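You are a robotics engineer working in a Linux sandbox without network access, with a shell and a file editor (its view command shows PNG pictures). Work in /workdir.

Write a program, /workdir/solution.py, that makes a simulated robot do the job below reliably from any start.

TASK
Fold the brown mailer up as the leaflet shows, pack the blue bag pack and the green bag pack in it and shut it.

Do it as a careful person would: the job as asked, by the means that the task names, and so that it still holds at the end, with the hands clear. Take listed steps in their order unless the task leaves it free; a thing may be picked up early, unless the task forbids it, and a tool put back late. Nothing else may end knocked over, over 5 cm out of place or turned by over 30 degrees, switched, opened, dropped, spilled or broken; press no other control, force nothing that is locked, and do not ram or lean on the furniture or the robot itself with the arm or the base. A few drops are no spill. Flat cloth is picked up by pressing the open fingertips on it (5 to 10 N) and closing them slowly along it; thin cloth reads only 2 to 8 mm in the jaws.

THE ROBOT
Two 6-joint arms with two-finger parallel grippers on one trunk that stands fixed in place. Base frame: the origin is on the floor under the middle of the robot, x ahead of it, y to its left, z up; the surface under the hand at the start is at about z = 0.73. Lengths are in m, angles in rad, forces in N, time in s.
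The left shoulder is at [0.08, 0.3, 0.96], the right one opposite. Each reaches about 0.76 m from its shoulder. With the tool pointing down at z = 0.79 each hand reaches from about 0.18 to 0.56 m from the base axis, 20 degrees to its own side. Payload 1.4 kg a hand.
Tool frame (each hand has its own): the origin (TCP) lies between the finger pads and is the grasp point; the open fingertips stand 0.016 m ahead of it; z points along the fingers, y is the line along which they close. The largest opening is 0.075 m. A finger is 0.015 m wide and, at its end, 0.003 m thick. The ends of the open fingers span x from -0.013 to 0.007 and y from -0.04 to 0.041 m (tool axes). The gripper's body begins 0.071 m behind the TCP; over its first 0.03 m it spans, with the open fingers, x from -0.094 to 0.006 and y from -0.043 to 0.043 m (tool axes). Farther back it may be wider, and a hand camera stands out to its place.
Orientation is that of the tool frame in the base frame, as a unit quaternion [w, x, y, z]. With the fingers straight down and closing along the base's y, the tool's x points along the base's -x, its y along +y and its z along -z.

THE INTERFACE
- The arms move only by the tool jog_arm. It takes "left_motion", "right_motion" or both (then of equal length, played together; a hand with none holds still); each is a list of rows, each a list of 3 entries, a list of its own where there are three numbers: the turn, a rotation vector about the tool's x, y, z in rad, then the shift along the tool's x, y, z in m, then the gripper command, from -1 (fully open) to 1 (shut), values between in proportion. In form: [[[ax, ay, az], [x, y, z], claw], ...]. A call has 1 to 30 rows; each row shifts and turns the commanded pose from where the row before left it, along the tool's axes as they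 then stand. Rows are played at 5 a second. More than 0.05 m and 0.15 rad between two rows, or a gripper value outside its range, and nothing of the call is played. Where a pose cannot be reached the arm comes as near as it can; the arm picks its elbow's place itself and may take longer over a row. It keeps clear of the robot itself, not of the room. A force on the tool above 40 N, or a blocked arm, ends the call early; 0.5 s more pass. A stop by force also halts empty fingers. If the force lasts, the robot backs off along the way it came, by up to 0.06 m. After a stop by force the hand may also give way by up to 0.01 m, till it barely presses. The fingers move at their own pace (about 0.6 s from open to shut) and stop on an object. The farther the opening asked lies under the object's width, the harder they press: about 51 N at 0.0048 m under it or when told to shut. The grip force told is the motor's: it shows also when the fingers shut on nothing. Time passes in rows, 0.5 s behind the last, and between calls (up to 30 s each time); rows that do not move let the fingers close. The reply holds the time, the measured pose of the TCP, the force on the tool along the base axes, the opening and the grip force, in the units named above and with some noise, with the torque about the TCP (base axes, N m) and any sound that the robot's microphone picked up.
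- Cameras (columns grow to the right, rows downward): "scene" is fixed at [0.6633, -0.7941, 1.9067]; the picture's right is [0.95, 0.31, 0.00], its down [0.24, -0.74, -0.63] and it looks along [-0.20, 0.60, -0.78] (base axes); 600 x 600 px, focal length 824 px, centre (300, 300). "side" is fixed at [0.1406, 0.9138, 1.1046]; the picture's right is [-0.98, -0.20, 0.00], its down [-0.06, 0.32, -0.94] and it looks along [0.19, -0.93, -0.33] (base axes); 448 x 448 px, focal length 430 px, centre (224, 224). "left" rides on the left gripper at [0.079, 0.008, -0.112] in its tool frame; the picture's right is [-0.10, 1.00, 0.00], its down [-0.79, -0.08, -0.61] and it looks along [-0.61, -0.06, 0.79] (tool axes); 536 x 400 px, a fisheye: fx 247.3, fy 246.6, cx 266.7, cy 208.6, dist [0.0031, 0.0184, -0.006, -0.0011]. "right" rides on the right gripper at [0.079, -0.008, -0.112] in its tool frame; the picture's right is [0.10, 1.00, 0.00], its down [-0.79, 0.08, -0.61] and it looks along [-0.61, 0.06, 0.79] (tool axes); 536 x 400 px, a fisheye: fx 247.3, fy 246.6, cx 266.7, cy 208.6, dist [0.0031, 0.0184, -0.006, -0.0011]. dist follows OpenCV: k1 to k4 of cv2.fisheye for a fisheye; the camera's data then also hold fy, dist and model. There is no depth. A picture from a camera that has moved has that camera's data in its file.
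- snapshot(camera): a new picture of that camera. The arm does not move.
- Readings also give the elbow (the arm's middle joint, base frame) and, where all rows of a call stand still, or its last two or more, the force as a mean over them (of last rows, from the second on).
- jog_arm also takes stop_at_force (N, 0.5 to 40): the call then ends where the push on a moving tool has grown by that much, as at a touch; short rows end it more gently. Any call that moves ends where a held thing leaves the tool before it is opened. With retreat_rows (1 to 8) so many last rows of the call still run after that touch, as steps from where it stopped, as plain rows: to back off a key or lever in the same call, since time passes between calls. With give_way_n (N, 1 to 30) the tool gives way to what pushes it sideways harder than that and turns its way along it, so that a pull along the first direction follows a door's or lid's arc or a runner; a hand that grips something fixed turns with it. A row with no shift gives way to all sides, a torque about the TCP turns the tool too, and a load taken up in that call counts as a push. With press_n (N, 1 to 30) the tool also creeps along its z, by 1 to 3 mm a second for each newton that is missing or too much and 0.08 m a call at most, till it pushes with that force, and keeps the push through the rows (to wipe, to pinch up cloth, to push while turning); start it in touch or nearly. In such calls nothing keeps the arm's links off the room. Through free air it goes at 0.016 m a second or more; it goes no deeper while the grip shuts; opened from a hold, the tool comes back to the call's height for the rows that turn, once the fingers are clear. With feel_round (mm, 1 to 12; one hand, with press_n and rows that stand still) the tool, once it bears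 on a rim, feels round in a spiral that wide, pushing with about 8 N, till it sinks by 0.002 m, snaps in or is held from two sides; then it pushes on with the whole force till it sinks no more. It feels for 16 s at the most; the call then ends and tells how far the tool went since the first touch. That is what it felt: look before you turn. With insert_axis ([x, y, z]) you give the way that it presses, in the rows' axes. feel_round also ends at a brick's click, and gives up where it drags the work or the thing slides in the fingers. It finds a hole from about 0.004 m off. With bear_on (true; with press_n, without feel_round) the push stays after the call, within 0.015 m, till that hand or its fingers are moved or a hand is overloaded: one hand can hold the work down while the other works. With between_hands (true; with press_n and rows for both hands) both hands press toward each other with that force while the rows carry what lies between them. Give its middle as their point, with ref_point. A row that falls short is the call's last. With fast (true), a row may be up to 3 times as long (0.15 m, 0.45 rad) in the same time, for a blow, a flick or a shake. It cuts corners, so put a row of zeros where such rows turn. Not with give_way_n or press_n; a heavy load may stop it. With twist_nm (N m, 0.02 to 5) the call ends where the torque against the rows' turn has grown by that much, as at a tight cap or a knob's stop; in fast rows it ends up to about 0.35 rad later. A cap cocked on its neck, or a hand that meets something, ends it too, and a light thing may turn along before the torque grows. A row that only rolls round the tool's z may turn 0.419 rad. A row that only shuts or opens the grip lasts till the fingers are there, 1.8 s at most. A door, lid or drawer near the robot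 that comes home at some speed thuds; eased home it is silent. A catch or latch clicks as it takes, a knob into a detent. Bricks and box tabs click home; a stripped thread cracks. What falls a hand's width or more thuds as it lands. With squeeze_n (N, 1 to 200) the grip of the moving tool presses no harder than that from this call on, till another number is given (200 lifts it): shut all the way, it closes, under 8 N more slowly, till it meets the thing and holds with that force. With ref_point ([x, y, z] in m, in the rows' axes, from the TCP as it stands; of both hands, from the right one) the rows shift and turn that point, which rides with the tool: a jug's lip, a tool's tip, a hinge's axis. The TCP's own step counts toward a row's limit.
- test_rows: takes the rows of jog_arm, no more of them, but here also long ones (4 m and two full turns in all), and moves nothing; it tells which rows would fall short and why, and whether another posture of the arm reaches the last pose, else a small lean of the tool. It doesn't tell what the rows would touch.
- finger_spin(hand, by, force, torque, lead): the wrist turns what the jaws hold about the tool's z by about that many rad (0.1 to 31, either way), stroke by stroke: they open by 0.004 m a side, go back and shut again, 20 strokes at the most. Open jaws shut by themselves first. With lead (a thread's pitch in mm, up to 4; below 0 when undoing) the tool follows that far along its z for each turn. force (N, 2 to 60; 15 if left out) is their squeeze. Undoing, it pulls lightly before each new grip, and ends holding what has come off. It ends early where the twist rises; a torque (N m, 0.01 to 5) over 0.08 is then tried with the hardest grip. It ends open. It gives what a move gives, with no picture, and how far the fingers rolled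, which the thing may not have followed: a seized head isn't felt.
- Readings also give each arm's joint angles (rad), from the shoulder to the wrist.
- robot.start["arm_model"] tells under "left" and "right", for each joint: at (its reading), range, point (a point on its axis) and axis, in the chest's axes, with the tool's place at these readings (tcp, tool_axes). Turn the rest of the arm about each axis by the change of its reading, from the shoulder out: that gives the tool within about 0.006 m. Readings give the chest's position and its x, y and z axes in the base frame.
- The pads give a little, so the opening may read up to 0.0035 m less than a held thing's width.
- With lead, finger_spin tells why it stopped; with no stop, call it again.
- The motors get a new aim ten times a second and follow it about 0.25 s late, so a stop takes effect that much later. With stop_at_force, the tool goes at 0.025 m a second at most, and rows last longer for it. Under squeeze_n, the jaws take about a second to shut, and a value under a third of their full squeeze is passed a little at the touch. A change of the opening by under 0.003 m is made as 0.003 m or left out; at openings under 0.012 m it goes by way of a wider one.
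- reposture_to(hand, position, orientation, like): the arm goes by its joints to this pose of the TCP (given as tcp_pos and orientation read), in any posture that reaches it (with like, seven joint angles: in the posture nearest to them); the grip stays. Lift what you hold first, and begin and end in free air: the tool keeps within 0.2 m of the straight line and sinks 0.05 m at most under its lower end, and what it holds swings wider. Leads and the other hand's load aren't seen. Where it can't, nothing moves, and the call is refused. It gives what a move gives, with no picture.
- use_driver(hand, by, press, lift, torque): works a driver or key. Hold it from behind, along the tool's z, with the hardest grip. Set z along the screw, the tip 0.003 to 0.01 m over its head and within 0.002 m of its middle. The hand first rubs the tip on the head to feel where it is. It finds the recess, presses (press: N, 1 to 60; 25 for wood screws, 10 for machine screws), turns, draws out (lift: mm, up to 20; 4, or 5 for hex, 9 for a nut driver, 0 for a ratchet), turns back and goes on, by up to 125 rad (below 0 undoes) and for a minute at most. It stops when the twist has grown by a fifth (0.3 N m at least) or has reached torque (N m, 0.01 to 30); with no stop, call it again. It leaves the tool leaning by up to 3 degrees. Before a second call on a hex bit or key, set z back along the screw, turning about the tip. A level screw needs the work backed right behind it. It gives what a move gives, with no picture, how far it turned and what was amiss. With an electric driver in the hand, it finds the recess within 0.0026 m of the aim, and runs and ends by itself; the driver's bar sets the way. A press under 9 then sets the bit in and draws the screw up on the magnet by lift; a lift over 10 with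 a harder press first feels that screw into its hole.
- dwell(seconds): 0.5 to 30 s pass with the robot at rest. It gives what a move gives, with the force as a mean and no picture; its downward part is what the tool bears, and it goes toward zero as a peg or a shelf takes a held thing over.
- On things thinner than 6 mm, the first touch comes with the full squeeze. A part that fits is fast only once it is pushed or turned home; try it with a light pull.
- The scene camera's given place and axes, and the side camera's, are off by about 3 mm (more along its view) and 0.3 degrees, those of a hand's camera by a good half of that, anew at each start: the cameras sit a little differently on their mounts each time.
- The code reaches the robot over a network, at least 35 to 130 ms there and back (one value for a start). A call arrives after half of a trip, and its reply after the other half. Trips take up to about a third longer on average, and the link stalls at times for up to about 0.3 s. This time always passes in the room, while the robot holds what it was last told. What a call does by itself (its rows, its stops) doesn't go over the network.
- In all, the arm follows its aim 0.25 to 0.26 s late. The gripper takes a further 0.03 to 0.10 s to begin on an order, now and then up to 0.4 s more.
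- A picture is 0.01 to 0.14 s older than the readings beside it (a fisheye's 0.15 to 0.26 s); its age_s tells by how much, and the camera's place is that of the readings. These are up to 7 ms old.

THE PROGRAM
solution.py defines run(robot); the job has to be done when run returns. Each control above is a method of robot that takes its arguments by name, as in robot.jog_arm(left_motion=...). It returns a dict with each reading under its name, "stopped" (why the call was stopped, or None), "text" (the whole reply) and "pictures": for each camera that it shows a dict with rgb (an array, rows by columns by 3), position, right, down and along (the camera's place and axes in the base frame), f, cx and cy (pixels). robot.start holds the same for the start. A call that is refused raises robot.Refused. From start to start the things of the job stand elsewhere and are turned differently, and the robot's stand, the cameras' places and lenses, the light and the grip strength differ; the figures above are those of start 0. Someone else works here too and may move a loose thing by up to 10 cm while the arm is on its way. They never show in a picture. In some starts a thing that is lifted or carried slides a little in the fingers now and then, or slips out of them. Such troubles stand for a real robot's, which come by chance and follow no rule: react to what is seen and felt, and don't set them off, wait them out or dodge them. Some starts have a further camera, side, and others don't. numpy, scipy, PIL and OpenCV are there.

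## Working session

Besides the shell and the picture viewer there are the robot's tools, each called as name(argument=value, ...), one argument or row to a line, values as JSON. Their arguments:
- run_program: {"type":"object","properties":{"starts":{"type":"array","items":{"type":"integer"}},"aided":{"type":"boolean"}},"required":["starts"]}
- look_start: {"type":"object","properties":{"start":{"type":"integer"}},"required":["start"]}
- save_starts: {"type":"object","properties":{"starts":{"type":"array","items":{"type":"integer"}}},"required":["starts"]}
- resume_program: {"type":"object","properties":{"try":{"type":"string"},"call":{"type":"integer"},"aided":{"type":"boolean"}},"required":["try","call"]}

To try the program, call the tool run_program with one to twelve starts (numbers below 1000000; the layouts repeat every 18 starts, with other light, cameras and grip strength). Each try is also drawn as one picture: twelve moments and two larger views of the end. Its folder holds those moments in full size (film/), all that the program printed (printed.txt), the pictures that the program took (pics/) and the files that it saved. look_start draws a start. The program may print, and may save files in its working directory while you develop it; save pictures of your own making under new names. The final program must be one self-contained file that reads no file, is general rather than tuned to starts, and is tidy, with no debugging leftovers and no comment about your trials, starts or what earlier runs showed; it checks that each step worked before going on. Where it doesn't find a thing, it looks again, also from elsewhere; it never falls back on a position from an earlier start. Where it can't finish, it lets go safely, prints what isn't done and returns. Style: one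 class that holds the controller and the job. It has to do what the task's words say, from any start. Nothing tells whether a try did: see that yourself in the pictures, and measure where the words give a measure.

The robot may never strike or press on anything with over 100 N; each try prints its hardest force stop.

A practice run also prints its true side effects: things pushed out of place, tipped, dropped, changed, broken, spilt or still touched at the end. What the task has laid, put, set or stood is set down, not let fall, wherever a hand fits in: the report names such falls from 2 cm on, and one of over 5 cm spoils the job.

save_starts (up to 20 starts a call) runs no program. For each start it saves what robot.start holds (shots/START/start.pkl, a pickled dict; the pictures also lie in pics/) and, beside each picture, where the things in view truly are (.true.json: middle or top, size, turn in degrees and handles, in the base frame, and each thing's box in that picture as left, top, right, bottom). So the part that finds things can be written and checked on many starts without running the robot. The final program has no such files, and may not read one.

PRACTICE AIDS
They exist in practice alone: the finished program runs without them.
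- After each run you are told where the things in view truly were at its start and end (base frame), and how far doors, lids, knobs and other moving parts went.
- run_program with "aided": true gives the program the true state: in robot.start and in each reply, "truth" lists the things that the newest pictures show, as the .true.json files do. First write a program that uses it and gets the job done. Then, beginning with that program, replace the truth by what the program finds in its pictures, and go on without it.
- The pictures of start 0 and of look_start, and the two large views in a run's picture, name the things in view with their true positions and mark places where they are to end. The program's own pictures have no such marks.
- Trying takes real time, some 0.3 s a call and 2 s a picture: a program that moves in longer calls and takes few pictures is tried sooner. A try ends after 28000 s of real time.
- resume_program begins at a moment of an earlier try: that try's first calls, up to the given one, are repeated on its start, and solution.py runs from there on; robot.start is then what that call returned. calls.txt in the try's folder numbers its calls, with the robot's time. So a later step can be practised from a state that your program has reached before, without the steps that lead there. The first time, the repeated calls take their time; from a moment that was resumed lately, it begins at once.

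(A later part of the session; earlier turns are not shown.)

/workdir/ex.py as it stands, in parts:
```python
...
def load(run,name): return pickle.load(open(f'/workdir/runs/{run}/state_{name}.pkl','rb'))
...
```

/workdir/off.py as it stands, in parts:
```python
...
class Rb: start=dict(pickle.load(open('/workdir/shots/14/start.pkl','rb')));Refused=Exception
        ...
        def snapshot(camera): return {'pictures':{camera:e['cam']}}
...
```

run_program(
  starts=[77],
  aided=true,
)

```text
start 77: the program crashed; ended at 128 s after 54 calls; force stops 0; side effects: none; picture: runs/109_start77/film.png
truly, at the start (base frame, m): brown mailer middle [0.353, 0.128, 0.731], turned 142.0 degrees; blue bag pack middle [0.431, 0.421, 0.738], turned 2.0 degrees; brown mailer inside top [0.35, 0.125, 0.733], turned 142.0 degrees; green bag pack middle [0.402, -0.294, 0.738], turned 122.0 degrees; brown mailer right front ear middle [0.315, 0.263, 0.731], turned to -0.0 degrees (shut 90.0, open 0.0); brown mailer right outer wall middle [0.256, 0.204, 0.731], turned to -0.0 degrees (shut 90.0, open 0.0); brown mailer front wall middle [0.404, 0.193, 0.731], turned to 0.0 degrees (shut 90.0, open 0.0); brown mailer right wall top middle [0.231, 0.225, 0.731], turned to -0.0 degrees (shut 90.0, open 0.0); brown mailer right inner wall middle [0.205, 0.245, 0.731], turned to -0.0 degrees (shut 90.0, open 0.0); brown mailer right back ear middle [0.213, 0.134, 0.731], turned to 0.0 degrees (shut 90.0, open 0.0); brown mailer left front ear middle [0.493, 0.122, 0.731], turned to -0.0 degrees (shut 90.0, open 0.0); brown mailer back wall middle [0.301, 0.063, 0.731], turned to -0.0 degrees (shut 90.0, open 0.0); brown mailer left outer wall middle [0.449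, 0.052, 0.731], turned to -0.0 degrees (shut 90.0, open 0.0); brown mailer right lid wing middle [0.169, 0.062, 0.731], turned to -0.0 degrees (shut 90.0, open 0.0); brown mailer left wall top middle [0.475, 0.031, 0.731], turned to 0.0 degrees (shut 90.0, open 0.0); brown mailer left back ear middle [0.391, -0.007, 0.731], turned to 0.0 degrees (shut 90.0, open 0.0)
truly, at the end (base frame, m): brown mailer middle [0.433, 0.044, 0.732], turned -155.0 degrees; blue bag pack middle [0.431, 0.421, 0.738], turned 2.0 degrees; brown mailer inside top [0.435, 0.041, 0.733], turned -155.0 degrees; green bag pack middle [0.397, -0.47, 0.738], turned 180.0 degrees; brown mailer right lid wing middle [0.411, -0.15, 0.732], turned to 0.0 degrees (shut 90.0, open 0.0); brown mailer front wall middle [0.398, 0.119, 0.732], turned to 0.0 degrees (shut 90.0, open 0.0); brown mailer left front ear middle [0.501, 0.167, 0.732], turned to 0.0 degrees (shut 90.0, open 0.0); brown mailer tuck flap middle [0.538, -0.176, 0.732], turned to 0.0 degrees (shut 90.0, open 0.0); brown mailer right back ear middle [0.366, -0.079, 0.732], turned to 0.0 degrees (shut 90.0, open 0.0); brown mailer right front ear middle [0.296, 0.07, 0.732], turned to 0.0 degrees (shut 90.0, open 0.0); brown mailer lid middle [0.505, -0.105, 0.731], turned to 0.0 degrees (shut 90.0, open 0.0); brown mailer right inner wall middle [0.264, -0.037, 0.732], turned to -0.0 degrees (shut 90.0, open 0.0); brown mailer right wall top middle [0.293, -0.023, 0.732], turned to -0.0 degrees (shut 90.0, open 0.0); brown mailer left outer wall middle [0.545, 0.097, 0.732], turned to 0.0 degrees (shut 90.0, open 0.0); brown mailer right outer wall middle [0.322, -0.009, 0.732], turned to 0.0 degrees (shut 90.0, open 0.0); brown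 mailer left wall top middle [0.574, 0.111, 0.732], turned to -0.0 degrees (shut 90.0, open 0.0)
truly, parts that move: brown mailer right front ear turns from 90 (shut) to 0 (open) degrees: -0 at the start, -0 to -0 on the way, 0 at the end; brown mailer right outer wall turns from 90 (shut) to 0 (open) degrees: -0 at the start, -0 to -0 on the way, 0 at the end; brown mailer front wall turns from 90 (shut) to 0 (open) degrees: 0 at the start, 0 to 0 on the way, 0 at the end; brown mailer right wall top turns from 90 (shut) to 0 (open) degrees: -0 at the start, -0 to -0 on the way, -0 at the end; brown mailer right inner wall turns from 90 (shut) to 0 (open) degrees: -0 at the start, -0 to -0 on the way, -0 at the end; brown mailer right back ear turns from 90 (shut) to 0 (open) degrees: 0 at the start, 0 to 0 on the way, 0 at the end; brown mailer left front ear turns from 90 (shut) to 0 (open) degrees: -0 at the start, -0 to -0 on the way, 0 at the end; brown mailer back wall turns from 90 (shut) to 0 (open) degrees: -0 at the start, -0 to -0 on the way, -0 at the end
[2] blank [ 356.2  129.3 -128.2] 0.97 125 err [ 3.2  1.3 -0.2]
[4] blank [ 356.1  129.3 -128.2] 0.98 261 err [ 3.1  1.3 -0.2]
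[23] blank [ 356.2  129.2 -128.2] 0.96 134 err [ 3.2  1.2 -0.2]
[25] pack blue [436. 424.   0.] 0.83 err [ 5.  3. -2.]
[27] pack green [ 408. -296.  126.] 0.73 err [ 6. -2.  4.]
[29] near green [ 408.5 -292.5  122. ] 0.79 err [6.5 1.5 0. ]
[31] near green [ 409.  -293.5  122. ] 0.70 err [7.  0.5 0. ]
[32] astride r[302.9 302.6   3.2] F[-0.9 -0.7  2.1] w74.9 | [ 353  128 -128] z-0 t0 
[33] gripped r[302.9 302.7   2.5] F[ 0.3 -1.   3.6] w53.8 | [ 353  128 -128] z-0 t0 
[34] aside r[441.5 409.7   3.1] F[0.4 1.7 3.6] w53.8 | [ 353  128 -128] z-0 t0 
[36] laid green [ 404.5 -471.     0. ] 0.80 err [ 7.5 -1.   0. ]
MARK aside 36 t=73.6
704.1350173773117 435.0
[38] blank [ 356.3  129.2 -128.2] 0.96 134 err [ 3.3  1.2 -0.2]
[42] blank [ 377.7   93.6 -113.5] 0.92 144 err [3.7 0.6 0.5]
[46] blank [399.4  65.2 -94.4] 0.93 158 err [4.4 1.2 0.6]
[50] blank [430.8  52.2 -70.7] 0.96 182 err [3.8 1.2 0.3]
[54] blank [437.3  45.3 -64.4] 0.98 168 err [4.3 1.3 0.6]
Traceback (most recent call last):
  File "/workdir/dev.py", line 105, in run
    finally: d.save()
             ~~~~~~^^
  File "/workdir/dev.py", line 85, in save
    def save(s): pickle.dump(dict(log=s.log,links=s.links,truth=s.truth),open('log.pkl','wb'))
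                 ~~~~~~~~~~~^^^^^^^^^^^^^^^^^^^^^^^^^^^^^^^^^^^^^^^^^^^^^^^^^^^^^^^^^^^^^^^^^^
AttributeError: Can't get local object 'f.<locals>.tk'
```

```bash
cd /workdir && cat > solution.py <<'E'
def run(robot):
    print({k:v for k,v in robot.start.items() if k not in('pictures','truth','arm_model','text')})
    for c in('scene','side','right'): robot.snapshot(camera=c)
E
python - <<'E'
from dev import *
L=pickle.load(open('runs/109_start77/log.pkl','rb'))['log'] if 0 else None
E
```

```text
(no output)
```

resume_program(
  try="108_start77",
  call=40,
  aided=true,
)

```text
start 77: the program ran to its end; ended at 84 s after 3 calls; force stops 1, the hardest at 40 N; side effects: order box front is still touched; picture: runs/110_start77/film.png
truly, at the start (base frame, m): brown mailer middle [0.353, 0.128, 0.731], turned 142.0 degrees; blue bag pack middle [0.431, 0.421, 0.738], turned 2.0 degrees; brown mailer inside top [0.35, 0.125, 0.733], turned 142.0 degrees; green bag pack middle [0.402, -0.294, 0.738], turned 122.0 degrees; brown mailer right front ear middle [0.315, 0.263, 0.731], turned to -0.0 degrees (shut 90.0, open 0.0); brown mailer right outer wall middle [0.256, 0.204, 0.731], turned to -0.0 degrees (shut 90.0, open 0.0); brown mailer front wall middle [0.404, 0.193, 0.731], turned to 0.0 degrees (shut 90.0, open 0.0); brown mailer right wall top middle [0.231, 0.225, 0.731], turned to -0.0 degrees (shut 90.0, open 0.0); brown mailer right inner wall middle [0.205, 0.245, 0.731], turned to -0.0 degrees (shut 90.0, open 0.0); brown mailer right back ear middle [0.213, 0.134, 0.731], turned to 0.0 degrees (shut 90.0, open 0.0); brown mailer left front ear middle [0.493, 0.122, 0.731], turned to -0.0 degrees (shut 90.0, open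 0.0); brown mailer back wall middle [0.301, 0.063, 0.731], turned to -0.0 degrees (shut 90.0, open 0.0); brown mailer left outer wall middle [0.449, 0.052, 0.731], turned to -0.0 degrees (shut 90.0, open 0.0); brown mailer right lid wing middle [0.169, 0.062, 0.731], turned to -0.0 degrees (shut 90.0, open 0.0); brown mailer left wall top middle [0.475, 0.031, 0.731], turned to 0.0 degrees (shut 90.0, open 0.0); brown mailer left back ear middle [0.391, -0.007, 0.731], turned to 0.0 degrees (shut 90.0, open 0.0)
truly, at the end (base frame, m): brown mailer middle [0.377, 0.105, 0.732], turned 154.0 degrees; blue bag pack middle [0.431, 0.421, 0.738], turned 2.0 degrees; brown mailer inside top [0.375, 0.102, 0.733], turned 154.0 degrees; green bag pack middle [0.399, -0.471, 0.738], turned 180.0 degrees; brown mailer front wall middle [0.413, 0.18, 0.731], turned to 0.0 degrees (shut 90.0, open 0.0); brown mailer left lid wing middle [0.398, -0.089, 0.732], turned to -0.1 degrees (shut 90.0, open 0.0); brown mailer left back ear middle [0.443, -0.018, 0.732], turned to 0.0 degrees (shut 90.0, open 0.0); brown mailer left front ear middle [0.515, 0.13, 0.732], turned to 0.0 degrees (shut 90.0, open 0.0); brown mailer right front ear middle [0.31, 0.229, 0.732], turned to 0.0 degrees (shut 90.0, open 0.0); brown mailer left outer wall middle [0.487, 0.052, 0.732], turned to 0.0 degrees (shut 90.0, open 0.0); brown mailer lid middle [0.305, -0.044, 0.732], turned to -0.1 degrees (shut 90.0, open 0.0); brown mailer left wall top middle [0.517, 0.038, 0.732], turned to -0.0 degrees (shut 90.0, open 0.0); brown mailer tuck flap middle [0.271, -0.114, 0.732], turned to 0.0 degrees (shut 90.0, open 0.0); brown mailer right outer wall middle [0.266, 0.159, 0.732], turned to 0.0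 degrees (shut 90.0, open 0.0); brown mailer back wall middle [0.34, 0.03, 0.732], turned to 0.0 degrees (shut 90.0, open 0.0); brown mailer left inner wall middle [0.546, 0.024, 0.732], turned to -0.0 degrees (shut 90.0, open 0.0)
truly, parts that move: brown mailer right front ear turns from 90 (shut) to 0 (open) degrees: -0 at the start, -0 to -0 on the way, 0 at the end; brown mailer right outer wall turns from 90 (shut) to 0 (open) degrees: -0 at the start, -0 to -0 on the way, 0 at the end; brown mailer front wall turns from 90 (shut) to 0 (open) degrees: 0 at the start, 0 to 0 on the way, 0 at the end; brown mailer right wall top turns from 90 (shut) to 0 (open) degrees: -0 at the start, -0 to -0 on the way, -0 at the end; brown mailer right inner wall turns from 90 (shut) to 0 (open) degrees: -0 at the start, -0 to -0 on the way, -0 at the end; brown mailer right back ear turns from 90 (shut) to 0 (open) degrees: 0 at the start, 0 to 0 on the way, 0 at the end; brown mailer left front ear turns from 90 (shut) to 0 (open) degrees: -0 at the start, -0 to -0 on the way, 0 at the end; brown mailer back wall turns from 90 (shut) to 0 (open) degrees: -0 at the start, -0 to -0 on the way, 0 at the end
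{'stopped': 'stopped in row 19 (right hand): the force on the tool passed its limit at 40 N (the readings are from after the stop); the commanded pose is now the measured one', 'time_s': 83.3, 'left_tcp_pos': [0.4318, 0.1765, 0.7462], 'left_orientation': [0.164, 0.522, 0.828, -0.122], 'left_wrist_force': [-1.6, 0.2, 3.4], 'left_ft_torque': [0.04, -0.06, 0.04], 'left_grip_width': 0.0, 'left_finger_force': 42.7, 'left_joint angles': [0.262, 0.665, 0.0, 1.941, 0.284, 1.243, -0.82], 'left_elbow': [0.2369, 0.2531, 1.168], 'right_tcp_pos': [0.4326, -0.114, 0.7448], 'right_orientation': [0.16, -0.491, 0.848, 0.12], 'right_wrist_force': [1.3, 1.3, 0.3], 'right_ft_torque': [-0.02, 0.03, 0.04], 'right_grip_width': 0.0, 'right_finger_force': 0.1, 'right_joint angles': [0.414, 0.726, 0.0, 1.836, 0.279, 1.299, -0.595], 'right_elbow': [0.2389, -0.2221, 1.1571], "left joints allow a turn about the tool's z of": [1.222, -2.967], "right joints allow a turn about the tool's z of": [2.793, -1.396], 'chest position': [-0.0, -0.0001, 0.9599], 'chest axes': [[1.0, 0.0, 0.0001], [0.0, 1.0, 0.0], [-0.0001, 0.0, 1.0]], 'stops so far': '1, the hardest at 40 N', 'stopped in row 19 (right hand)': 'the force on the tool passed its limit at 40 N (the readings are from after the stop); the commanded pose is now the measured one'}
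```

View /workdir/runs/110_start77/film.png

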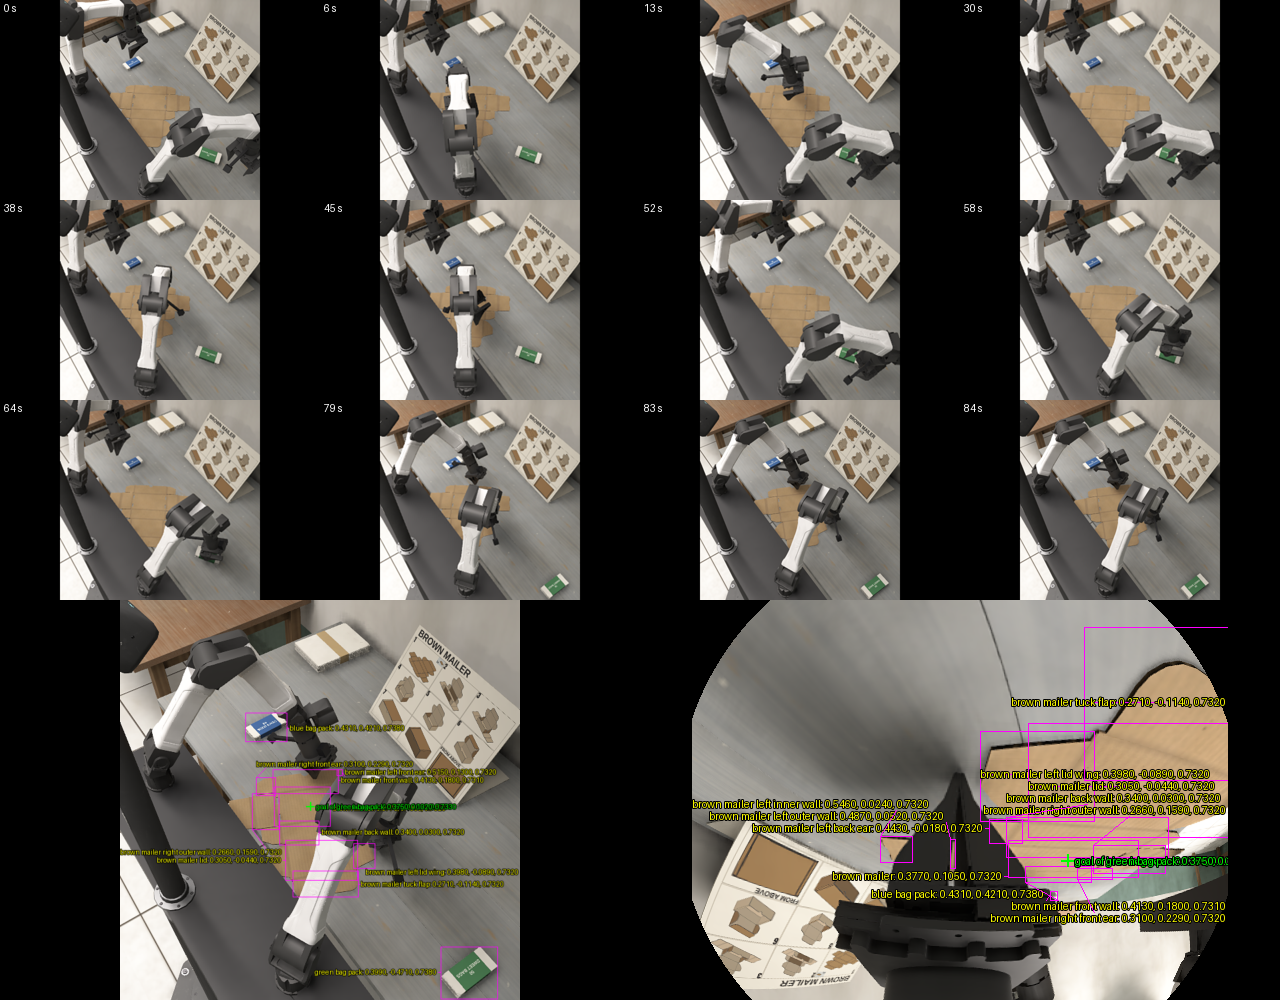

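```bash
cd /workdir && cp old/final_v2.py solution.py && ls runs/110_start77/pics
```

```text
053_scene.json
053_scene.png
054_side.json
054_side.png
055_right.json
055_right.png
```

```bash
cd /workdir && cmp solution.py runs/108_start76/solution.py && echo same
```

```text
same
```

run_program(
  starts=[88,89,90,91,92,93,94,95,96,97,98,99],
)

```text
start 88: the program ran to its end; ended at 1202 s after 401 calls; force stops 0; side effects: none; picture: runs/111_start88/film.png
truly, at the start (base frame, m): brown mailer middle [0.508, -0.143, 0.731], turned 29.0 degrees; blue bag pack middle [0.609, 0.276, 0.738], turned 138.0 degrees; brown mailer inside top [0.506, -0.139, 0.733], turned 29.0 degrees; green bag pack middle [0.58, -0.358, 0.738], turned -87.0 degrees; brown mailer left inner wall middle [0.344, -0.235, 0.731], turned to -0.0 degrees (shut 90.0, open 0.0); brown mailer left wall top middle [0.372, -0.219, 0.731], turned to -0.0 degrees (shut 90.0, open 0.0); brown mailer left front ear middle [0.449, -0.27, 0.731], turned to -0.0 degrees (shut 90.0, open 0.0); brown mailer left outer wall middle [0.401, -0.203, 0.731], turned to -0.0 degrees (shut 90.0, open 0.0)
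truly, at the end (base frame, m): brown mailer middle [0.465, -0.081, 0.731], turned 13.0 degrees; blue bag pack middle [0.466, -0.077, 0.741], turned -166.0 degrees; brown mailer inside top [0.464, -0.078, 0.733], turned 13.0 degrees; green bag pack middle [0.469, -0.076, 0.758], turned -166.0 degrees; brown mailer left front ear middle [0.384, -0.132, 0.76], turned to 89.5 degrees (shut 90.0, open 0.0); brown mailer left wall top middle [0.377, -0.102, 0.791], turned to 80.7 degrees (shut 90.0, open 0.0); brown mailer left outer wall middle [0.374, -0.103, 0.761], turned to 89.6 degrees (shut 90.0, open 0.0); brown mailer left inner wall middle [0.38, -0.101, 0.763], turned to 98.5 degrees (shut 90.0, open 0.0); brown mailer left lid wing middle [0.389, -0.098, 0.767], turned to 103.2 degrees (shut 90.0, open 0.0); brown mailer front wall middle [0.477, -0.134, 0.761], turned to 89.4 degrees (shut 90.0, open 0.0); brown mailer tuck flap middle [0.476, -0.131, 0.76], turned to 88.1 degrees (shut 90.0, open 0.0); brown mailer left back ear middle [0.37, -0.073, 0.759], turned to 89.5 degrees (shut 90.0, open 0.0); brown mailer lid middle [0.464, -0.081, 0.788], turned to 91.5 degrees (shut 90.0, open 0.0); brown mailer back wall middle [0.452, -0.029, 0.761], turned to 91.0 degrees (shut 90.0, open 0.0); brown mailer right lid wing middle [0.539, -0.063, 0.767], turned to 103.2 degrees (shut 90.0, open 0.0); brown mailer right wall top middle [0.552, -0.061, 0.791], turned to 81.4 degrees (shut 90.0, open 0.0)
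truly, parts that move: brown mailer left inner wall turns from 90 (shut) to 0 (open) degrees: -0 at the start, -0 to 111.4 on the way, 98.5 at the end; brown mailer left wall top turns from 90 (shut) to 0 (open) degrees: -0 at the start, -0 to 96.1 on the way, 80.7 at the end; brown mailer left front ear turns from 90 (shut) to 0 (open) degrees: -0 at the start, -19.3 to 144.9 on the way, 89.5 at the end; brown mailer left outer wall turns from 90 (shut) to 0 (open) degrees: -0 at the start, -1 to 90.5 on the way, 89.6 at the end; brown mailer left back ear turns from 90 (shut) to 0 (open) degrees: 0 at the start, -27.4 to 154.7 on the way, 89.5 at the end; brown mailer front wall turns from 90 (shut) to 0 (open) degrees: 0 at the start, 0 to 144.9 on the way, 89.4 at the end; brown mailer tuck flap turns from 90 (shut) to 0 (open) degrees: -0 at the start, -1.3 to 115.7 on the way, 88.1 at the end; brown mailer left lid wing turns from 90 (shut) to 0 (open) degrees: 0 at the start, -9 to 172 on the way, 103.2 at the end
The mailer is folded, packed and shut.

start 89: the program ran to its end; ended at 1172 s after 405 calls; force stops 0; side effects: none; picture: runs/111_start89/film.png
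truly, at the start (base frame, m): brown mailer middle [0.479, 0.06, 0.731], turned -58.0 degrees; blue bag pack middle [0.535, 0.454, 0.738], turned -46.0 degrees; brown mailer inside top [0.483, 0.062, 0.733], turned -58.0 degrees; green bag pack middle [0.481, -0.231, 0.738], turned -61.0 degrees; brown mailer left inner wall middle [0.38, 0.22, 0.731], turned to 0.0 degrees (shut 90.0, open 0.0); brown mailer left wall top middle [0.397, 0.193, 0.731], turned to 0.0 degrees (shut 90.0, open 0.0); brown mailer left outer wall middle [0.415, 0.165, 0.731], turned to -0.0 degrees (shut 90.0, open 0.0); brown mailer left front ear middle [0.35, 0.114, 0.731], turned to -0.0 degrees (shut 90.0, open 0.0); brown mailer left back ear middle [0.489, 0.2, 0.731], turned to 0.0 degrees (shut 90.0, open 0.0); brown mailer front wall middle [0.409, 0.016, 0.731], turned to 0.0 degrees (shut 90.0, open 0.0); brown mailer back wall middle [0.551, 0.104, 0.731], turned to -0.0 degrees (shut 90.0, open 0.0); brown mailer left lid wing middle [0.566, 0.236, 0.731], turned to 0.0 degrees (shut 90.0, open 0.0); brown mailer lid middle [0.62, 0.147, 0.731], turned to -0.0 degrees (shut 90.0, open 0.0); brown mailer right front ear middle [0.469, -0.08, 0.731], turned to -0.0 degrees (shut 90.0, open 0.0); brown mailer right outer wall middle [0.544, -0.044, 0.731], turned to -0.0 degrees (shut 90.0, open 0.0); brown mailer right back ear middle [0.609, 0.007, 0.731], turned to 0.0 degrees (shut 90.0, open 0.0)
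truly, at the end (base frame, m): brown mailer middle [0.444, -0.083, 0.731], turned 13.0 degrees; blue bag pack middle [0.443, -0.087, 0.741], turned 14.0 degrees; brown mailer inside top [0.443, -0.079, 0.733], turned 13.0 degrees; green bag pack middle [0.448, -0.083, 0.758], turned -166.0 degrees; brown mailer left front ear middle [0.363, -0.133, 0.76], turned to 89.5 degrees (shut 90.0, open 0.0); brown mailer left wall top middle [0.356, -0.104, 0.791], turned to 81.0 degrees (shut 90.0, open 0.0); brown mailer left outer wall middle [0.353, -0.104, 0.761], turned to 89.6 degrees (shut 90.0, open 0.0); brown mailer left inner wall middle [0.36, -0.103, 0.763], turned to 98.3 degrees (shut 90.0, open 0.0); brown mailer left lid wing middle [0.369, -0.1, 0.767], turned to 103.2 degrees (shut 90.0, open 0.0); brown mailer front wall middle [0.457, -0.136, 0.761], turned to 89.3 degrees (shut 90.0, open 0.0); brown mailer tuck flap middle [0.456, -0.133, 0.76], turned to 88.1 degrees (shut 90.0, open 0.0); brown mailer left back ear middle [0.35, -0.075, 0.759], turned to 89.5 degrees (shut 90.0, open 0.0); brown mailer lid middle [0.444, -0.083, 0.788], turned to 91.5 degrees (shut 90.0, open 0.0); brown mailer right front ear middle [0.539, -0.092, 0.76], turned to 89.5 degrees (shut 90.0, open 0.0); brown mailer back wall middle [0.432, -0.031, 0.761], turned to 91.0 degrees (shut 90.0, open 0.0); brown mailer right lid wing middle [0.519, -0.065, 0.767], turned to 103.2 degrees (shut 90.0, open 0.0)
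truly, parts that move: brown mailer left inner wall turns from 90 (shut) to 0 (open) degrees: 0 at the start, 0 to 105.9 on the way, 98.3 at the end; brown mailer left wall top turns from 90 (shut) to 0 (open) degrees: 0 at the start, 0 to 98.6 on the way, 81 at the end; brown mailer left outer wall turns from 90 (shut) to 0 (open) degrees: -0 at the start, -0 to 90.5 on the way, 89.6 at the end; brown mailer left front ear turns from 90 (shut) to 0 (open) degrees: -0 at the start, -19 to 148 on the way, 89.5 at the end; brown mailer left back ear turns from 90 (shut) to 0 (open) degrees: 0 at the start, -25.2 to 156.2 on the way, 89.5 at the end; brown mailer front wall turns from 90 (shut) to 0 (open) degrees: 0 at the start, 0 to 144.8 on the way, 89.3 at the end; brown mailer back wall turns from 90 (shut) to 0 (open) degrees: -0 at the start, -0.2 to 148.4 on the way, 91 at the end; brown mailer left lid wing turns from 90 (shut) to 0 (open) degrees: 0 at the start, -11.6 to 172 on the way, 103.2 at the end
The mailer is folded, packed and shut.

start 90: the program ran to its end; ended at 1268 s after 418 calls; force stops 0; side effects: none; picture: runs/111_start90/film.png
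truly, at the start (base frame, m): brown mailer middle [0.349, 0.043, 0.731], turned 68.0 degrees; blue bag pack middle [0.283, 0.397, 0.738], turned 19.0 degrees; brown mailer inside top [0.345, 0.044, 0.733], turned 68.0 degrees; green bag pack middle [0.537, -0.073, 0.738], turned 99.0 degrees; brown mailer right back ear middle [0.314, 0.179, 0.731], turned to 0.0 degrees (shut 90.0, open 0.0); brown mailer right lid wing middle [0.233, 0.2, 0.731], turned to 0.0 degrees (shut 90.0, open 0.0); brown mailer back wall middle [0.271, 0.074, 0.731], turned to -0.0 degrees (shut 90.0, open 0.0); brown mailer right outer wall middle [0.394, 0.157, 0.731], turned to -0.0 degrees (shut 90.0, open 0.0); brown mailer lid middle [0.195, 0.104, 0.731], turned to -0.0 degrees (shut 90.0, open 0.0); brown mailer right wall top middle [0.406, 0.188, 0.731], turned to 0.0 degrees (shut 90.0, open 0.0); brown mailer right inner wall middle [0.418, 0.218, 0.731], turned to 0.0 degrees (shut 90.0, open 0.0); brown mailer tuck flap middle [0.122, 0.132, 0.731], turned to -0.0 degrees (shut 90.0, open 0.0); brown mailer right front ear middle [0.467, 0.119, 0.731], turned to -0.0 degrees (shut 90.0, open 0.0); brown mailer left lid wing middle [0.157, 0.008, 0.731], turned to 0.0 degrees (shut 90.0, open 0.0); brown mailer front wall middle [0.426, 0.012, 0.731], turned to 0.0 degrees (shut 90.0, open 0.0); brown mailer left back ear middle [0.231, -0.033, 0.731], turned to 0.0 degrees (shut 90.0, open 0.0)
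truly, at the end (base frame, m): brown mailer middle [0.456, -0.07, 0.731], turned 15.0 degrees; blue bag pack middle [0.459, -0.073, 0.741], turned 17.0 degrees; brown mailer inside top [0.455, -0.066, 0.733], turned 15.0 degrees; green bag pack middle [0.458, -0.071, 0.758], turned -162.0 degrees; brown mailer left front ear middle [0.377, -0.123, 0.76], turned to 89.5 degrees (shut 90.0, open 0.0); brown mailer left wall top middle [0.369, -0.094, 0.791], turned to 81.2 degrees (shut 90.0, open 0.0); brown mailer left outer wall middle [0.366, -0.095, 0.761], turned to 89.6 degrees (shut 90.0, open 0.0); brown mailer left inner wall middle [0.373, -0.093, 0.763], turned to 98.0 degrees (shut 90.0, open 0.0); brown mailer front wall middle [0.47, -0.123, 0.761], turned to 89.4 degrees (shut 90.0, open 0.0); brown mailer tuck flap middle [0.47, -0.12, 0.76], turned to 88.1 degrees (shut 90.0, open 0.0); brown mailer left back ear middle [0.361, -0.065, 0.759], turned to 89.5 degrees (shut 90.0, open 0.0); brown mailer lid middle [0.456, -0.07, 0.788], turned to 91.5 degrees (shut 90.0, open 0.0); brown mailer back wall middle [0.442, -0.019, 0.761], turned to 91.0 degrees (shut 90.0, open 0.0); brown mailer right front ear middle [0.551, -0.076, 0.76], turned to 89.5 degrees (shut 90.0, open 0.0); brown mailer right lid wing middle [0.53, -0.049, 0.767], turned to 103.2 degrees (shut 90.0, open 0.0); brown mailer right wall top middle [0.543, -0.047, 0.791], turned to 80.7 degrees (shut 90.0, open 0.0)
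truly, parts that move: brown mailer right back ear turns from 90 (shut) to 0 (open) degrees: 0 at the start, -14.4 to 151.5 on the way, 89.5 at the end; brown mailer right lid wing turns from 90 (shut) to 0 (open) degrees: 0 at the start, 0 to 172 on the way, 103.2 at the end; brown mailer back wall turns from 90 (shut) to 0 (open) degrees: -0 at the start, -0 to 148.5 on the way, 91 at the end; brown mailer right outer wall turns from 90 (shut) to 0 (open) degrees: -0 at the start, -0 to 90.4 on the way, 89.6 at the end; brown mailer lid turns from 90 (shut) to 0 (open) degrees: -0 at the start, -5.3 to 91.5 on the way, 91.5 at the end; brown mailer right wall top turns from 90 (shut) to 0 (open) degrees: 0 at the start, 0 to 98.2 on the way, 80.7 at the end; brown mailer right inner wall turns from 90 (shut) to 0 (open) degrees: 0 at the start, 0 to 108 on the way, 98.5 at the end; brown mailer tuck flap turns from 90 (shut) to 0 (open) degrees: -0 at the start, -0.3 to 115.7 on the way, 88.1 at the end
The mailer is folded, packed and shut.

start 91: the program ran to its end; ended at 1175 s after 396 calls; force stops 0; side effects: none; picture: runs/111_start91/film.png
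truly, at the start (base frame, m): brown mailer middle [0.295, -0.028, 0.731], turned -123.0 degrees; blue bag pack middle [0.411, 0.255, 0.738], turned 143.0 degrees; brown mailer inside top [0.299, -0.03, 0.733], turned -123.0 degrees; green bag pack middle [0.487, -0.384, 0.738], turned 65.0 degrees; brown mailer left front ear middle [0.289, 0.112, 0.731], turned to -0.0 degrees (shut 90.0, open 0.0); brown mailer left outer wall middle [0.363, 0.075, 0.731], turned to -0.0 degrees (shut 90.0, open 0.0); brown mailer right lid wing middle [0.378, -0.205, 0.731], turned to 0.0 degrees (shut 90.0, open 0.0); brown mailer left wall top middle [0.381, 0.103, 0.731], turned to 0.0 degrees (shut 90.0, open 0.0); brown mailer right back ear middle [0.302, -0.168, 0.731], turned to 0.0 degrees (shut 90.0, open 0.0); brown mailer left inner wall middle [0.398, 0.13, 0.731], turned to 0.0 degrees (shut 90.0, open 0.0); brown mailer lid middle [0.434, -0.118, 0.731], turned to -0.0 degrees (shut 90.0, open 0.0); brown mailer back wall middle [0.365, -0.073, 0.731], turned to -0.0 degrees (shut 90.0, open 0.0); brown mailer left back ear middle [0.426, 0.023, 0.731], turned to 0.0 degrees (shut 90.0, open 0.0); brown mailer front wall middle [0.226, 0.018, 0.731], turned to 0.0 degrees (shut 90.0, open 0.0); brown mailer right outer wall middle [0.228, -0.131, 0.731], turned to -0.0 degrees (shut 90.0, open 0.0); brown mailer tuck flap middle [0.499, -0.161, 0.731], turned to -0.0 degrees (shut 90.0, open 0.0)
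truly, at the end (base frame, m): brown mailer middle [0.461, -0.061, 0.731], turned 15.0 degrees; blue bag pack middle [0.454, -0.062, 0.741], turned -165.0 degrees; brown mailer inside top [0.46, -0.057, 0.733], turned 15.0 degrees; green bag pack middle [0.463, -0.06, 0.758], turned -164.0 degrees; brown mailer left front ear middle [0.382, -0.114, 0.76], turned to 89.5 degrees (shut 90.0, open 0.0); brown mailer left wall top middle [0.374, -0.084, 0.791], turned to 80.9 degrees (shut 90.0, open 0.0); brown mailer left outer wall middle [0.371, -0.085, 0.761], turned to 89.6 degrees (shut 90.0, open 0.0); brown mailer left inner wall middle [0.378, -0.083, 0.763], turned to 98.3 degrees (shut 90.0, open 0.0); brown mailer left lid wing middle [0.387, -0.08, 0.767], turned to 103.2 degrees (shut 90.0, open 0.0); brown mailer front wall middle [0.475, -0.113, 0.761], turned to 89.4 degrees (shut 90.0, open 0.0); brown mailer tuck flap middle [0.474, -0.111, 0.76], turned to 88.1 degrees (shut 90.0, open 0.0); brown mailer left back ear middle [0.367, -0.055, 0.759], turned to 89.5 degrees (shut 90.0, open 0.0); brown mailer lid middle [0.461, -0.06, 0.788], turned to 91.5 degrees (shut 90.0, open 0.0); brown mailer back wall middle [0.448, -0.009, 0.761], turned to 91.0 degrees (shut 90.0, open 0.0); brown mailer right lid wing middle [0.536, -0.04, 0.767], turned to 103.2 degrees (shut 90.0, open 0.0); brown mailer right wall top middle [0.548, -0.038, 0.791], turned to 81.2 degrees (shut 90.0, open 0.0)
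truly, parts that move: brown mailer left front ear turns from 90 (shut) to 0 (open) degrees: -0 at the start, -21.4 to 140.9 on the way, 89.5 at the end; brown mailer left outer wall turns from 90 (shut) to 0 (open) degrees: -0 at the start, -0.1 to 90.4 on the way, 89.6 at the end; brown mailer right lid wing turns from 90 (shut) to 0 (open) degrees: 0 at the start, -7.7 to 172 on the way, 103.2 at the end; brown mailer left wall top turns from 90 (shut) to 0 (open) degrees: 0 at the start, -0.2 to 98.4 on the way, 80.9 at the end; brown mailer right back ear turns from 90 (shut) to 0 (open) degrees: 0 at the start, -25.9 to 150.2 on the way, 89.5 at the end; brown mailer left inner wall turns from 90 (shut) to 0 (open) degrees: 0 at the start, -0.1 to 107.6 on the way, 98.3 at the end; brown mailer lid turns from 90 (shut) to 0 (open) degrees: -0 at the start, -4.7 to 91.5 on the way, 91.5 at the end; brown mailer back wall turns from 90 (shut) to 0 (open) degrees: -0 at the start, -0.1 to 148.3 on the way, 91 at the end
The mailer is folded, packed and shut.

start 92: the program ran to its end; ended at 1213 s after 417 calls; force stops 0; side effects: none; picture: runs/111_start92/film.png
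truly, at the start (base frame, m): brown mailer middle [0.435, -0.048, 0.731], turned -158.0 degrees; blue bag pack middle [0.552, 0.258, 0.738], turned -71.0 degrees; brown mailer inside top [0.437, -0.052, 0.733], turned -158.0 degrees; green bag pack middle [0.317, -0.287, 0.738], turned -96.0 degrees; brown mailer right inner wall middle [0.261, -0.119, 0.731], turned to 0.0 degrees (shut 90.0, open 0.0); brown mailer right wall top middle [0.291, -0.107, 0.731], turned to 0.0 degrees (shut 90.0, open 0.0); brown mailer right outer wall middle [0.321, -0.095, 0.731], turned to -0.0 degrees (shut 90.0, open 0.0); brown mailer right front ear middle [0.299, -0.015, 0.731], turned to -0.0 degrees (shut 90.0, open 0.0); brown mailer right back ear middle [0.361, -0.167, 0.731], turned to 0.0 degrees (shut 90.0, open 0.0); brown mailer front wall middle [0.404, 0.029, 0.731], turned to 0.0 degrees (shut 90.0, open 0.0); brown mailer right lid wing middle [0.402, -0.241, 0.731], turned to 0.0 degrees (shut 90.0, open 0.0); brown mailer back wall middle [0.467, -0.126, 0.731], turned to -0.0 degrees (shut 90.0, open 0.0); brown mailer lid middle [0.498, -0.202, 0.731], turned to -0.0 degrees (shut 90.0, open 0.0); brown mailer left front ear middle [0.51, 0.07, 0.731], turned to -0.0 degrees (shut 90.0, open 0.0); brown mailer left outer wall middle [0.549, -0.002, 0.731], turned to -0.0 degrees (shut 90.0, open 0.0); brown mailer left back ear middle [0.571, -0.082, 0.731], turned to 0.0 degrees (shut 90.0, open 0.0)
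truly, at the end (base frame, m): brown mailer middle [0.448, -0.074, 0.731], turned 14.0 degrees; blue bag pack middle [0.442, -0.075, 0.741], turned 14.0 degrees; brown mailer inside top [0.447, -0.07, 0.733], turned 14.0 degrees; green bag pack middle [0.452, -0.075, 0.758], turned 14.0 degrees; brown mailer left front ear middle [0.368, -0.125, 0.76], turned to 89.5 degrees (shut 90.0, open 0.0); brown mailer left wall top middle [0.36, -0.095, 0.791], turned to 81.4 degrees (shut 90.0, open 0.0); brown mailer left outer wall middle [0.357, -0.096, 0.761], turned to 89.6 degrees (shut 90.0, open 0.0); brown mailer left inner wall middle [0.364, -0.094, 0.763], turned to 97.9 degrees (shut 90.0, open 0.0); brown mailer left lid wing middle [0.373, -0.091, 0.767], turned to 103.2 degrees (shut 90.0, open 0.0); brown mailer front wall middle [0.461, -0.127, 0.761], turned to 89.4 degrees (shut 90.0, open 0.0); brown mailer tuck flap middle [0.46, -0.124, 0.76], turned to 88.1 degrees (shut 90.0, open 0.0); brown mailer left back ear middle [0.353, -0.066, 0.759], turned to 89.5 degrees (shut 90.0, open 0.0); brown mailer lid middle [0.448, -0.074, 0.788], turned to 91.5 degrees (shut 90.0, open 0.0); brown mailer right front ear middle [0.543, -0.083, 0.76], turned to 89.5 degrees (shut 90.0, open 0.0); brown mailer back wall middle [0.435, -0.022, 0.761], turned to 91.0 degrees (shut 90.0, open 0.0); brown mailer right lid wing middle [0.523, -0.055, 0.767], turned to 103.2 degrees (shut 90.0, open 0.0)
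truly, parts that move: brown mailer right inner wall turns from 90 (shut) to 0 (open) degrees: 0 at the start, 0 to 107.7 on the way, 98.1 at the end; brown mailer right wall top turns from 90 (shut) to 0 (open) degrees: 0 at the start, 0 to 98.2 on the way, 81.1 at the end; brown mailer right outer wall turns from 90 (shut) to 0 (open) degrees: -0 at the start, -0 to 90.4 on the way, 89.6 at the end; brown mailer right front ear turns from 90 (shut) to 0 (open) degrees: -0 at the start, -19.7 to 144 on the way, 89.5 at the end; brown mailer right back ear turns from 90 (shut) to 0 (open) degrees: 0 at the start, -26.5 to 150.5 on the way, 89.5 at the end; brown mailer front wall turns from 90 (shut) to 0 (open) degrees: 0 at the start, 0 to 145 on the way, 89.4 at the end; brown mailer right lid wing turns from 90 (shut) to 0 (open) degrees: 0 at the start, -7.6 to 172 on the way, 103.2 at the end; brown mailer back wall turns from 90 (shut) to 0 (open) degrees: -0 at the start, -0 to 148.6 on the way, 91 at the end
The mailer is folded, packed and shut.

start 93: the program ran to its end; ended at 1042 s after 430 calls; force stops 0; side effects: none; picture: runs/111_start93/film.png
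truly, at the start (base frame, m): brown mailer middle [0.485, -0.023, 0.731], turned -90.0 degrees; blue bag pack middle [0.484, 0.349, 0.738], turned 135.0 degrees; brown mailer inside top [0.489, -0.023, 0.733], turned -90.0 degrees; green bag pack middle [0.613, -0.371, 0.738], turned -159.0 degrees; brown mailer left front ear middle [0.404, 0.091, 0.731], turned to -0.0 degrees (shut 90.0, open 0.0); brown mailer front wall middle [0.402, -0.023, 0.731], turned to 0.0 degrees (shut 90.0, open 0.0); brown mailer left outer wall middle [0.486, 0.1, 0.731], turned to -0.0 degrees (shut 90.0, open 0.0); brown mailer left wall top middle [0.486, 0.133, 0.731], turned to 0.0 degrees (shut 90.0, open 0.0); brown mailer left inner wall middle [0.486, 0.165, 0.731], turned to 0.0 degrees (shut 90.0, open 0.0); brown mailer left back ear middle [0.568, 0.09, 0.731], turned to 0.0 degrees (shut 90.0, open 0.0); brown mailer right front ear middle [0.403, -0.137, 0.731], turned to -0.0 degrees (shut 90.0, open 0.0); brown mailer back wall middle [0.569, -0.023, 0.731], turned to -0.0 degrees (shut 90.0, open 0.0); brown mailer right outer wall middle [0.485, -0.146, 0.731], turned to -0.0 degrees (shut 90.0, open 0.0); brown mailer right wall top middle [0.485, -0.179, 0.731], turned to 0.0 degrees (shut 90.0, open 0.0); brown mailer left lid wing middle [0.652, 0.08, 0.731], turned to 0.0 degrees (shut 90.0, open 0.0); brown mailer right back ear middle [0.567, -0.137, 0.731], turned to 0.0 degrees (shut 90.0, open 0.0)
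truly, at the end (base frame, m): brown mailer middle [0.431, -0.008, 0.731], turned -90.0 degrees; blue bag pack middle [0.418, 0.464, 0.738], turned -179.0 degrees; brown mailer inside top [0.435, -0.008, 0.733], turned -90.0 degrees; green bag pack middle [0.422, -0.476, 0.738], turned -179.0 degrees; brown mailer left inner wall middle [0.431, 0.174, 0.758], turned to -0.3 degrees (shut 90.0, open 0.0); brown mailer left wall top middle [0.431, 0.147, 0.74], turned to 26.9 degrees (shut 90.0, open 0.0); brown mailer right lid wing middle [0.488, -0.111, 0.843], turned to -1.2 degrees (shut 90.0, open 0.0); brown mailer left lid wing middle [0.488, 0.096, 0.843], turned to 0.0 degrees (shut 90.0, open 0.0); brown mailer right wall top middle [0.431, -0.098, 0.791], turned to 81.3 degrees (shut 90.0, open 0.0); brown mailer left front ear middle [0.399, 0.088, 0.76], turned to 76.8 degrees (shut 90.0, open 0.0); brown mailer left outer wall middle [0.431, 0.115, 0.735], turned to 6.3 degrees (shut 90.0, open 0.0); brown mailer right front ear middle [0.4, -0.098, 0.76], turned to 89.5 degrees (shut 90.0, open 0.0); brown mailer right outer wall middle [0.431, -0.101, 0.761], turned to 89.6 degrees (shut 90.0, open 0.0); brown mailer right inner wall middle [0.431, -0.094, 0.763], turned to 97.9 degrees (shut 90.0, open 0.0); brown mailer right back ear middle [0.462, -0.098, 0.76], turned to 89.5 degrees (shut 90.0, open 0.0); brown mailer left back ear middle [0.462, 0.084, 0.76], turned to 86.7 degrees (shut 90.0, open 0.0)
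truly, parts that move: brown mailer left front ear turns from 90 (shut) to 0 (open) degrees: -0 at the start, -18.9 to 129.3 on the way, 76.8 at the end; brown mailer front wall turns from 90 (shut) to 0 (open) degrees: 0 at the start, 0 to 144.8 on the way, 88.7 at the end; brown mailer left outer wall turns from 90 (shut) to 0 (open) degrees: -0 at the start, -0.3 to 12.1 on the way, 6.3 at the end; brown mailer left wall top turns from 90 (shut) to 0 (open) degrees: 0 at the start, 0 to 26.9 on the way, 26.9 at the end; brown mailer left inner wall turns from 90 (shut) to 0 (open) degrees: 0 at the start, -0.7 to 5.9 on the way, -0.3 at the end; brown mailer left back ear turns from 90 (shut) to 0 (open) degrees: 0 at the start, -15.2 to 145.3 on the way, 86.7 at the end; brown mailer right front ear turns from 90 (shut) to 0 (open) degrees: -0 at the start, -18.9 to 146.7 on the way, 89.5 at the end; brown mailer back wall turns from 90 (shut) to 0 (open) degrees: -0 at the start, -0 to 148.8 on the way, 88.3 at the end
Setback: the rolled side is not in the jaws.
Setback: the rolled side is not in the jaws.
Setback: the rolled side is not in the jaws.
Setback: the rolled side is not in the jaws.
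Setback: the rolled side is not in the jaws.
Stopped, because a panel does not stay folded. Not done: roll the side walls over; put the packs in; fold the wings and the tuck flap; shut the lid.

start 94: the program ran to its end; ended at 1160 s after 399 calls; force stops 0; side effects: none; picture: runs/111_start94/film.png
truly, at the start (base frame, m): brown mailer middle [0.333, -0.014, 0.731], turned -70.0 degrees; blue bag pack middle [0.328, 0.343, 0.738], turned 163.0 degrees; brown mailer inside top [0.337, -0.012, 0.733], turned -70.0 degrees; green bag pack middle [0.518, -0.204, 0.738], turned 70.0 degrees; brown mailer right inner wall middle [0.398, -0.19, 0.731], turned to 0.0 degrees (shut 90.0, open 0.0); brown mailer left inner wall middle [0.268, 0.163, 0.731], turned to 0.0 degrees (shut 90.0, open 0.0); brown mailer right wall top middle [0.387, -0.16, 0.731], turned to 0.0 degrees (shut 90.0, open 0.0); brown mailer right front ear middle [0.295, -0.149, 0.731], turned to -0.0 degrees (shut 90.0, open 0.0); brown mailer left wall top middle [0.279, 0.132, 0.731], turned to 0.0 degrees (shut 90.0, open 0.0); brown mailer right outer wall middle [0.376, -0.129, 0.731], turned to -0.0 degrees (shut 90.0, open 0.0)
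truly, at the end (base frame, m): brown mailer middle [0.452, -0.077, 0.731], turned 14.0 degrees; blue bag pack middle [0.454, -0.076, 0.741], turned -166.0 degrees; brown mailer inside top [0.451, -0.073, 0.733], turned 14.0 degrees; green bag pack middle [0.459, -0.075, 0.758], turned -166.0 degrees; brown mailer left front ear middle [0.372, -0.128, 0.76], turned to 89.5 degrees (shut 90.0, open 0.0); brown mailer left wall top middle [0.365, -0.099, 0.791], turned to 81.4 degrees (shut 90.0, open 0.0); brown mailer left outer wall middle [0.362, -0.099, 0.761], turned to 89.6 degrees (shut 90.0, open 0.0); brown mailer left inner wall middle [0.368, -0.098, 0.763], turned to 97.9 degrees (shut 90.0, open 0.0); brown mailer left lid wing middle [0.377, -0.094, 0.767], turned to 103.2 degrees (shut 90.0, open 0.0); brown mailer front wall middle [0.465, -0.13, 0.761], turned to 89.4 degrees (shut 90.0, open 0.0); brown mailer tuck flap middle [0.465, -0.127, 0.76], turned to 88.1 degrees (shut 90.0, open 0.0); brown mailer left back ear middle [0.358, -0.07, 0.759], turned to 89.5 degrees (shut 90.0, open 0.0); brown mailer lid middle [0.452, -0.077, 0.788], turned to 91.5 degrees (shut 90.0, open 0.0); brown mailer back wall middle [0.44, -0.025, 0.761], turned to 91.0 degrees (shut 90.0, open 0.0); brown mailer right front ear middle [0.547, -0.085, 0.76], turned to 89.5 degrees (shut 90.0, open 0.0); brown mailer right lid wing middle [0.527, -0.058, 0.767], turned to 103.3 degrees (shut 90.0, open 0.0)
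truly, parts that move: brown mailer right inner wall turns from 90 (shut) to 0 (open) degrees: 0 at the start, -0.1 to 107.9 on the way, 98.4 at the end; brown mailer left inner wall turns from 90 (shut) to 0 (open) degrees: 0 at the start, 0 to 106.3 on the way, 97.9 at the end; brown mailer right wall top turns from 90 (shut) to 0 (open) degrees: 0 at the start, 0 to 96.3 on the way, 80.8 at the end; brown mailer right front ear turns from 90 (shut) to 0 (open) degrees: -0 at the start, -20 to 148.2 on the way, 89.5 at the end; brown mailer left wall top turns from 90 (shut) to 0 (open) degrees: 0 at the start, 0 to 97.3 on the way, 81.4 at the end; brown mailer right outer wall turns from 90 (shut) to 0 (open) degrees: -0 at the start, -0 to 90.4 on the way, 89.6 at the end; brown mailer left back ear turns from 90 (shut) to 0 (open) degrees: 0 at the start, -27 to 151.5 on the way, 89.5 at the end; brown mailer left lid wing turns from 90 (shut) to 0 (open) degrees: 0 at the start, -7.1 to 172 on the way, 103.2 at the end
The mailer is folded, packed and shut.

start 95: the program ran to its end; ended at 1191 s after 418 calls; force stops 0; side effects: none; picture: runs/111_start95/film.png
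truly, at the start (base frame, m): brown mailer middle [0.353, 0.128, 0.731], turned 142.0 degrees; blue bag pack middle [0.431, 0.421, 0.738], turned 2.0 degrees; brown mailer inside top [0.35, 0.125, 0.733], turned 142.0 degrees; green bag pack middle [0.402, -0.294, 0.738], turned 122.0 degrees; brown mailer right front ear middle [0.315, 0.263, 0.731], turned to -0.0 degrees (shut 90.0, open 0.0); brown mailer right outer wall middle [0.256, 0.204, 0.731], turned to -0.0 degrees (shut 90.0, open 0.0); brown mailer front wall middle [0.404, 0.193, 0.731], turned to 0.0 degrees (shut 90.0, open 0.0); brown mailer right wall top middle [0.23, 0.225, 0.731], turned to -0.0 degrees (shut 90.0, open 0.0); brown mailer right inner wall middle [0.205, 0.245, 0.731], turned to -0.0 degrees (shut 90.0, open 0.0); brown mailer right back ear middle [0.213, 0.134, 0.731], turned to 0.0 degrees (shut 90.0, open 0.0); brown mailer left front ear middle [0.493, 0.122, 0.731], turned to -0.0 degrees (shut 90.0, open 0.0); brown mailer back wall middle [0.301, 0.063, 0.731], turned to -0.0 degrees (shut 90.0, open 0.0); brown mailer left outer wall middle [0.449, 0.052, 0.731], turned to -0.0 degrees (shut 90.0, open 0.0); brown mailer right lid wing middle [0.169, 0.062, 0.731], turned to -0.0 degrees (shut 90.0, open 0.0); brown mailer left wall top middle [0.475, 0.032, 0.731], turned to 0.0 degrees (shut 90.0, open 0.0); brown mailer left back ear middle [0.391, -0.007, 0.731], turned to 0.0 degrees (shut 90.0, open 0.0)
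truly, at the end (base frame, m): brown mailer middle [0.445, -0.081, 0.731], turned 12.0 degrees; blue bag pack middle [0.466, -0.085, 0.741], turned 17.0 degrees; brown mailer inside top [0.444, -0.077, 0.733], turned 12.0 degrees; green bag pack middle [0.425, -0.075, 0.758], turned 17.0 degrees; brown mailer left front ear middle [0.363, -0.13, 0.76], turned to 89.5 degrees (shut 90.0, open 0.0); brown mailer left wall top middle [0.357, -0.1, 0.791], turned to 81.2 degrees (shut 90.0, open 0.0); brown mailer left outer wall middle [0.353, -0.1, 0.761], turned to 89.6 degrees (shut 90.0, open 0.0); brown mailer left inner wall middle [0.36, -0.099, 0.763], turned to 98.1 degrees (shut 90.0, open 0.0); brown mailer left lid wing middle [0.366, -0.097, 0.767], turned to 94.8 degrees (shut 90.0, open 0.0); brown mailer front wall middle [0.456, -0.134, 0.761], turned to 89.4 degrees (shut 90.0, open 0.0); brown mailer tuck flap middle [0.455, -0.131, 0.76], turned to 88.1 degrees (shut 90.0, open 0.0); brown mailer left back ear middle [0.35, -0.071, 0.759], turned to 89.5 degrees (shut 90.0, open 0.0); brown mailer lid middle [0.445, -0.08, 0.788], turned to 91.5 degrees (shut 90.0, open 0.0); brown mailer right lid wing middle [0.51, -0.066, 0.773], turned to 133.9 degrees (shut 90.0, open 0.0); brown mailer right front ear middle [0.539, -0.092, 0.76], turned to 89.5 degrees (shut 90.0, open 0.0); brown mailer back wall middle [0.434, -0.029, 0.761], turned to 91.0 degrees (shut 90.0, open 0.0)
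truly, parts that move: brown mailer right front ear turns from 90 (shut) to 0 (open) degrees: -0 at the start, -20.4 to 148 on the way, 89.5 at the end; brown mailer right outer wall turns from 90 (shut) to 0 (open) degrees: -0 at the start, -0 to 90.4 on the way, 89.6 at the end; brown mailer front wall turns from 90 (shut) to 0 (open) degrees: 0 at the start, 0 to 145.3 on the way, 89.4 at the end; brown mailer right wall top turns from 90 (shut) to 0 (open) degrees: -0 at the start, -0 to 95.4 on the way, 81 at the end; brown mailer right inner wall turns from 90 (shut) to 0 (open) degrees: -0 at the start, -0 to 106.2 on the way, 98.2 at the end; brown mailer right back ear turns from 90 (shut) to 0 (open) degrees: 0 at the start, -25.3 to 148.9 on the way, 89.5 at the end; brown mailer left front ear turns from 90 (shut) to 0 (open) degrees: -0 at the start, -20.4 to 153 on the way, 89.5 at the end; brown mailer back wall turns from 90 (shut) to 0 (open) degrees: -0 at the start, -0.1 to 148.4 on the way, 91 at the end
The mailer is folded, packed and shut.

start 96: the program ran to its end; ended at 1156 s after 401 calls; force stops 0; side effects: none; picture: runs/111_start96/film.png
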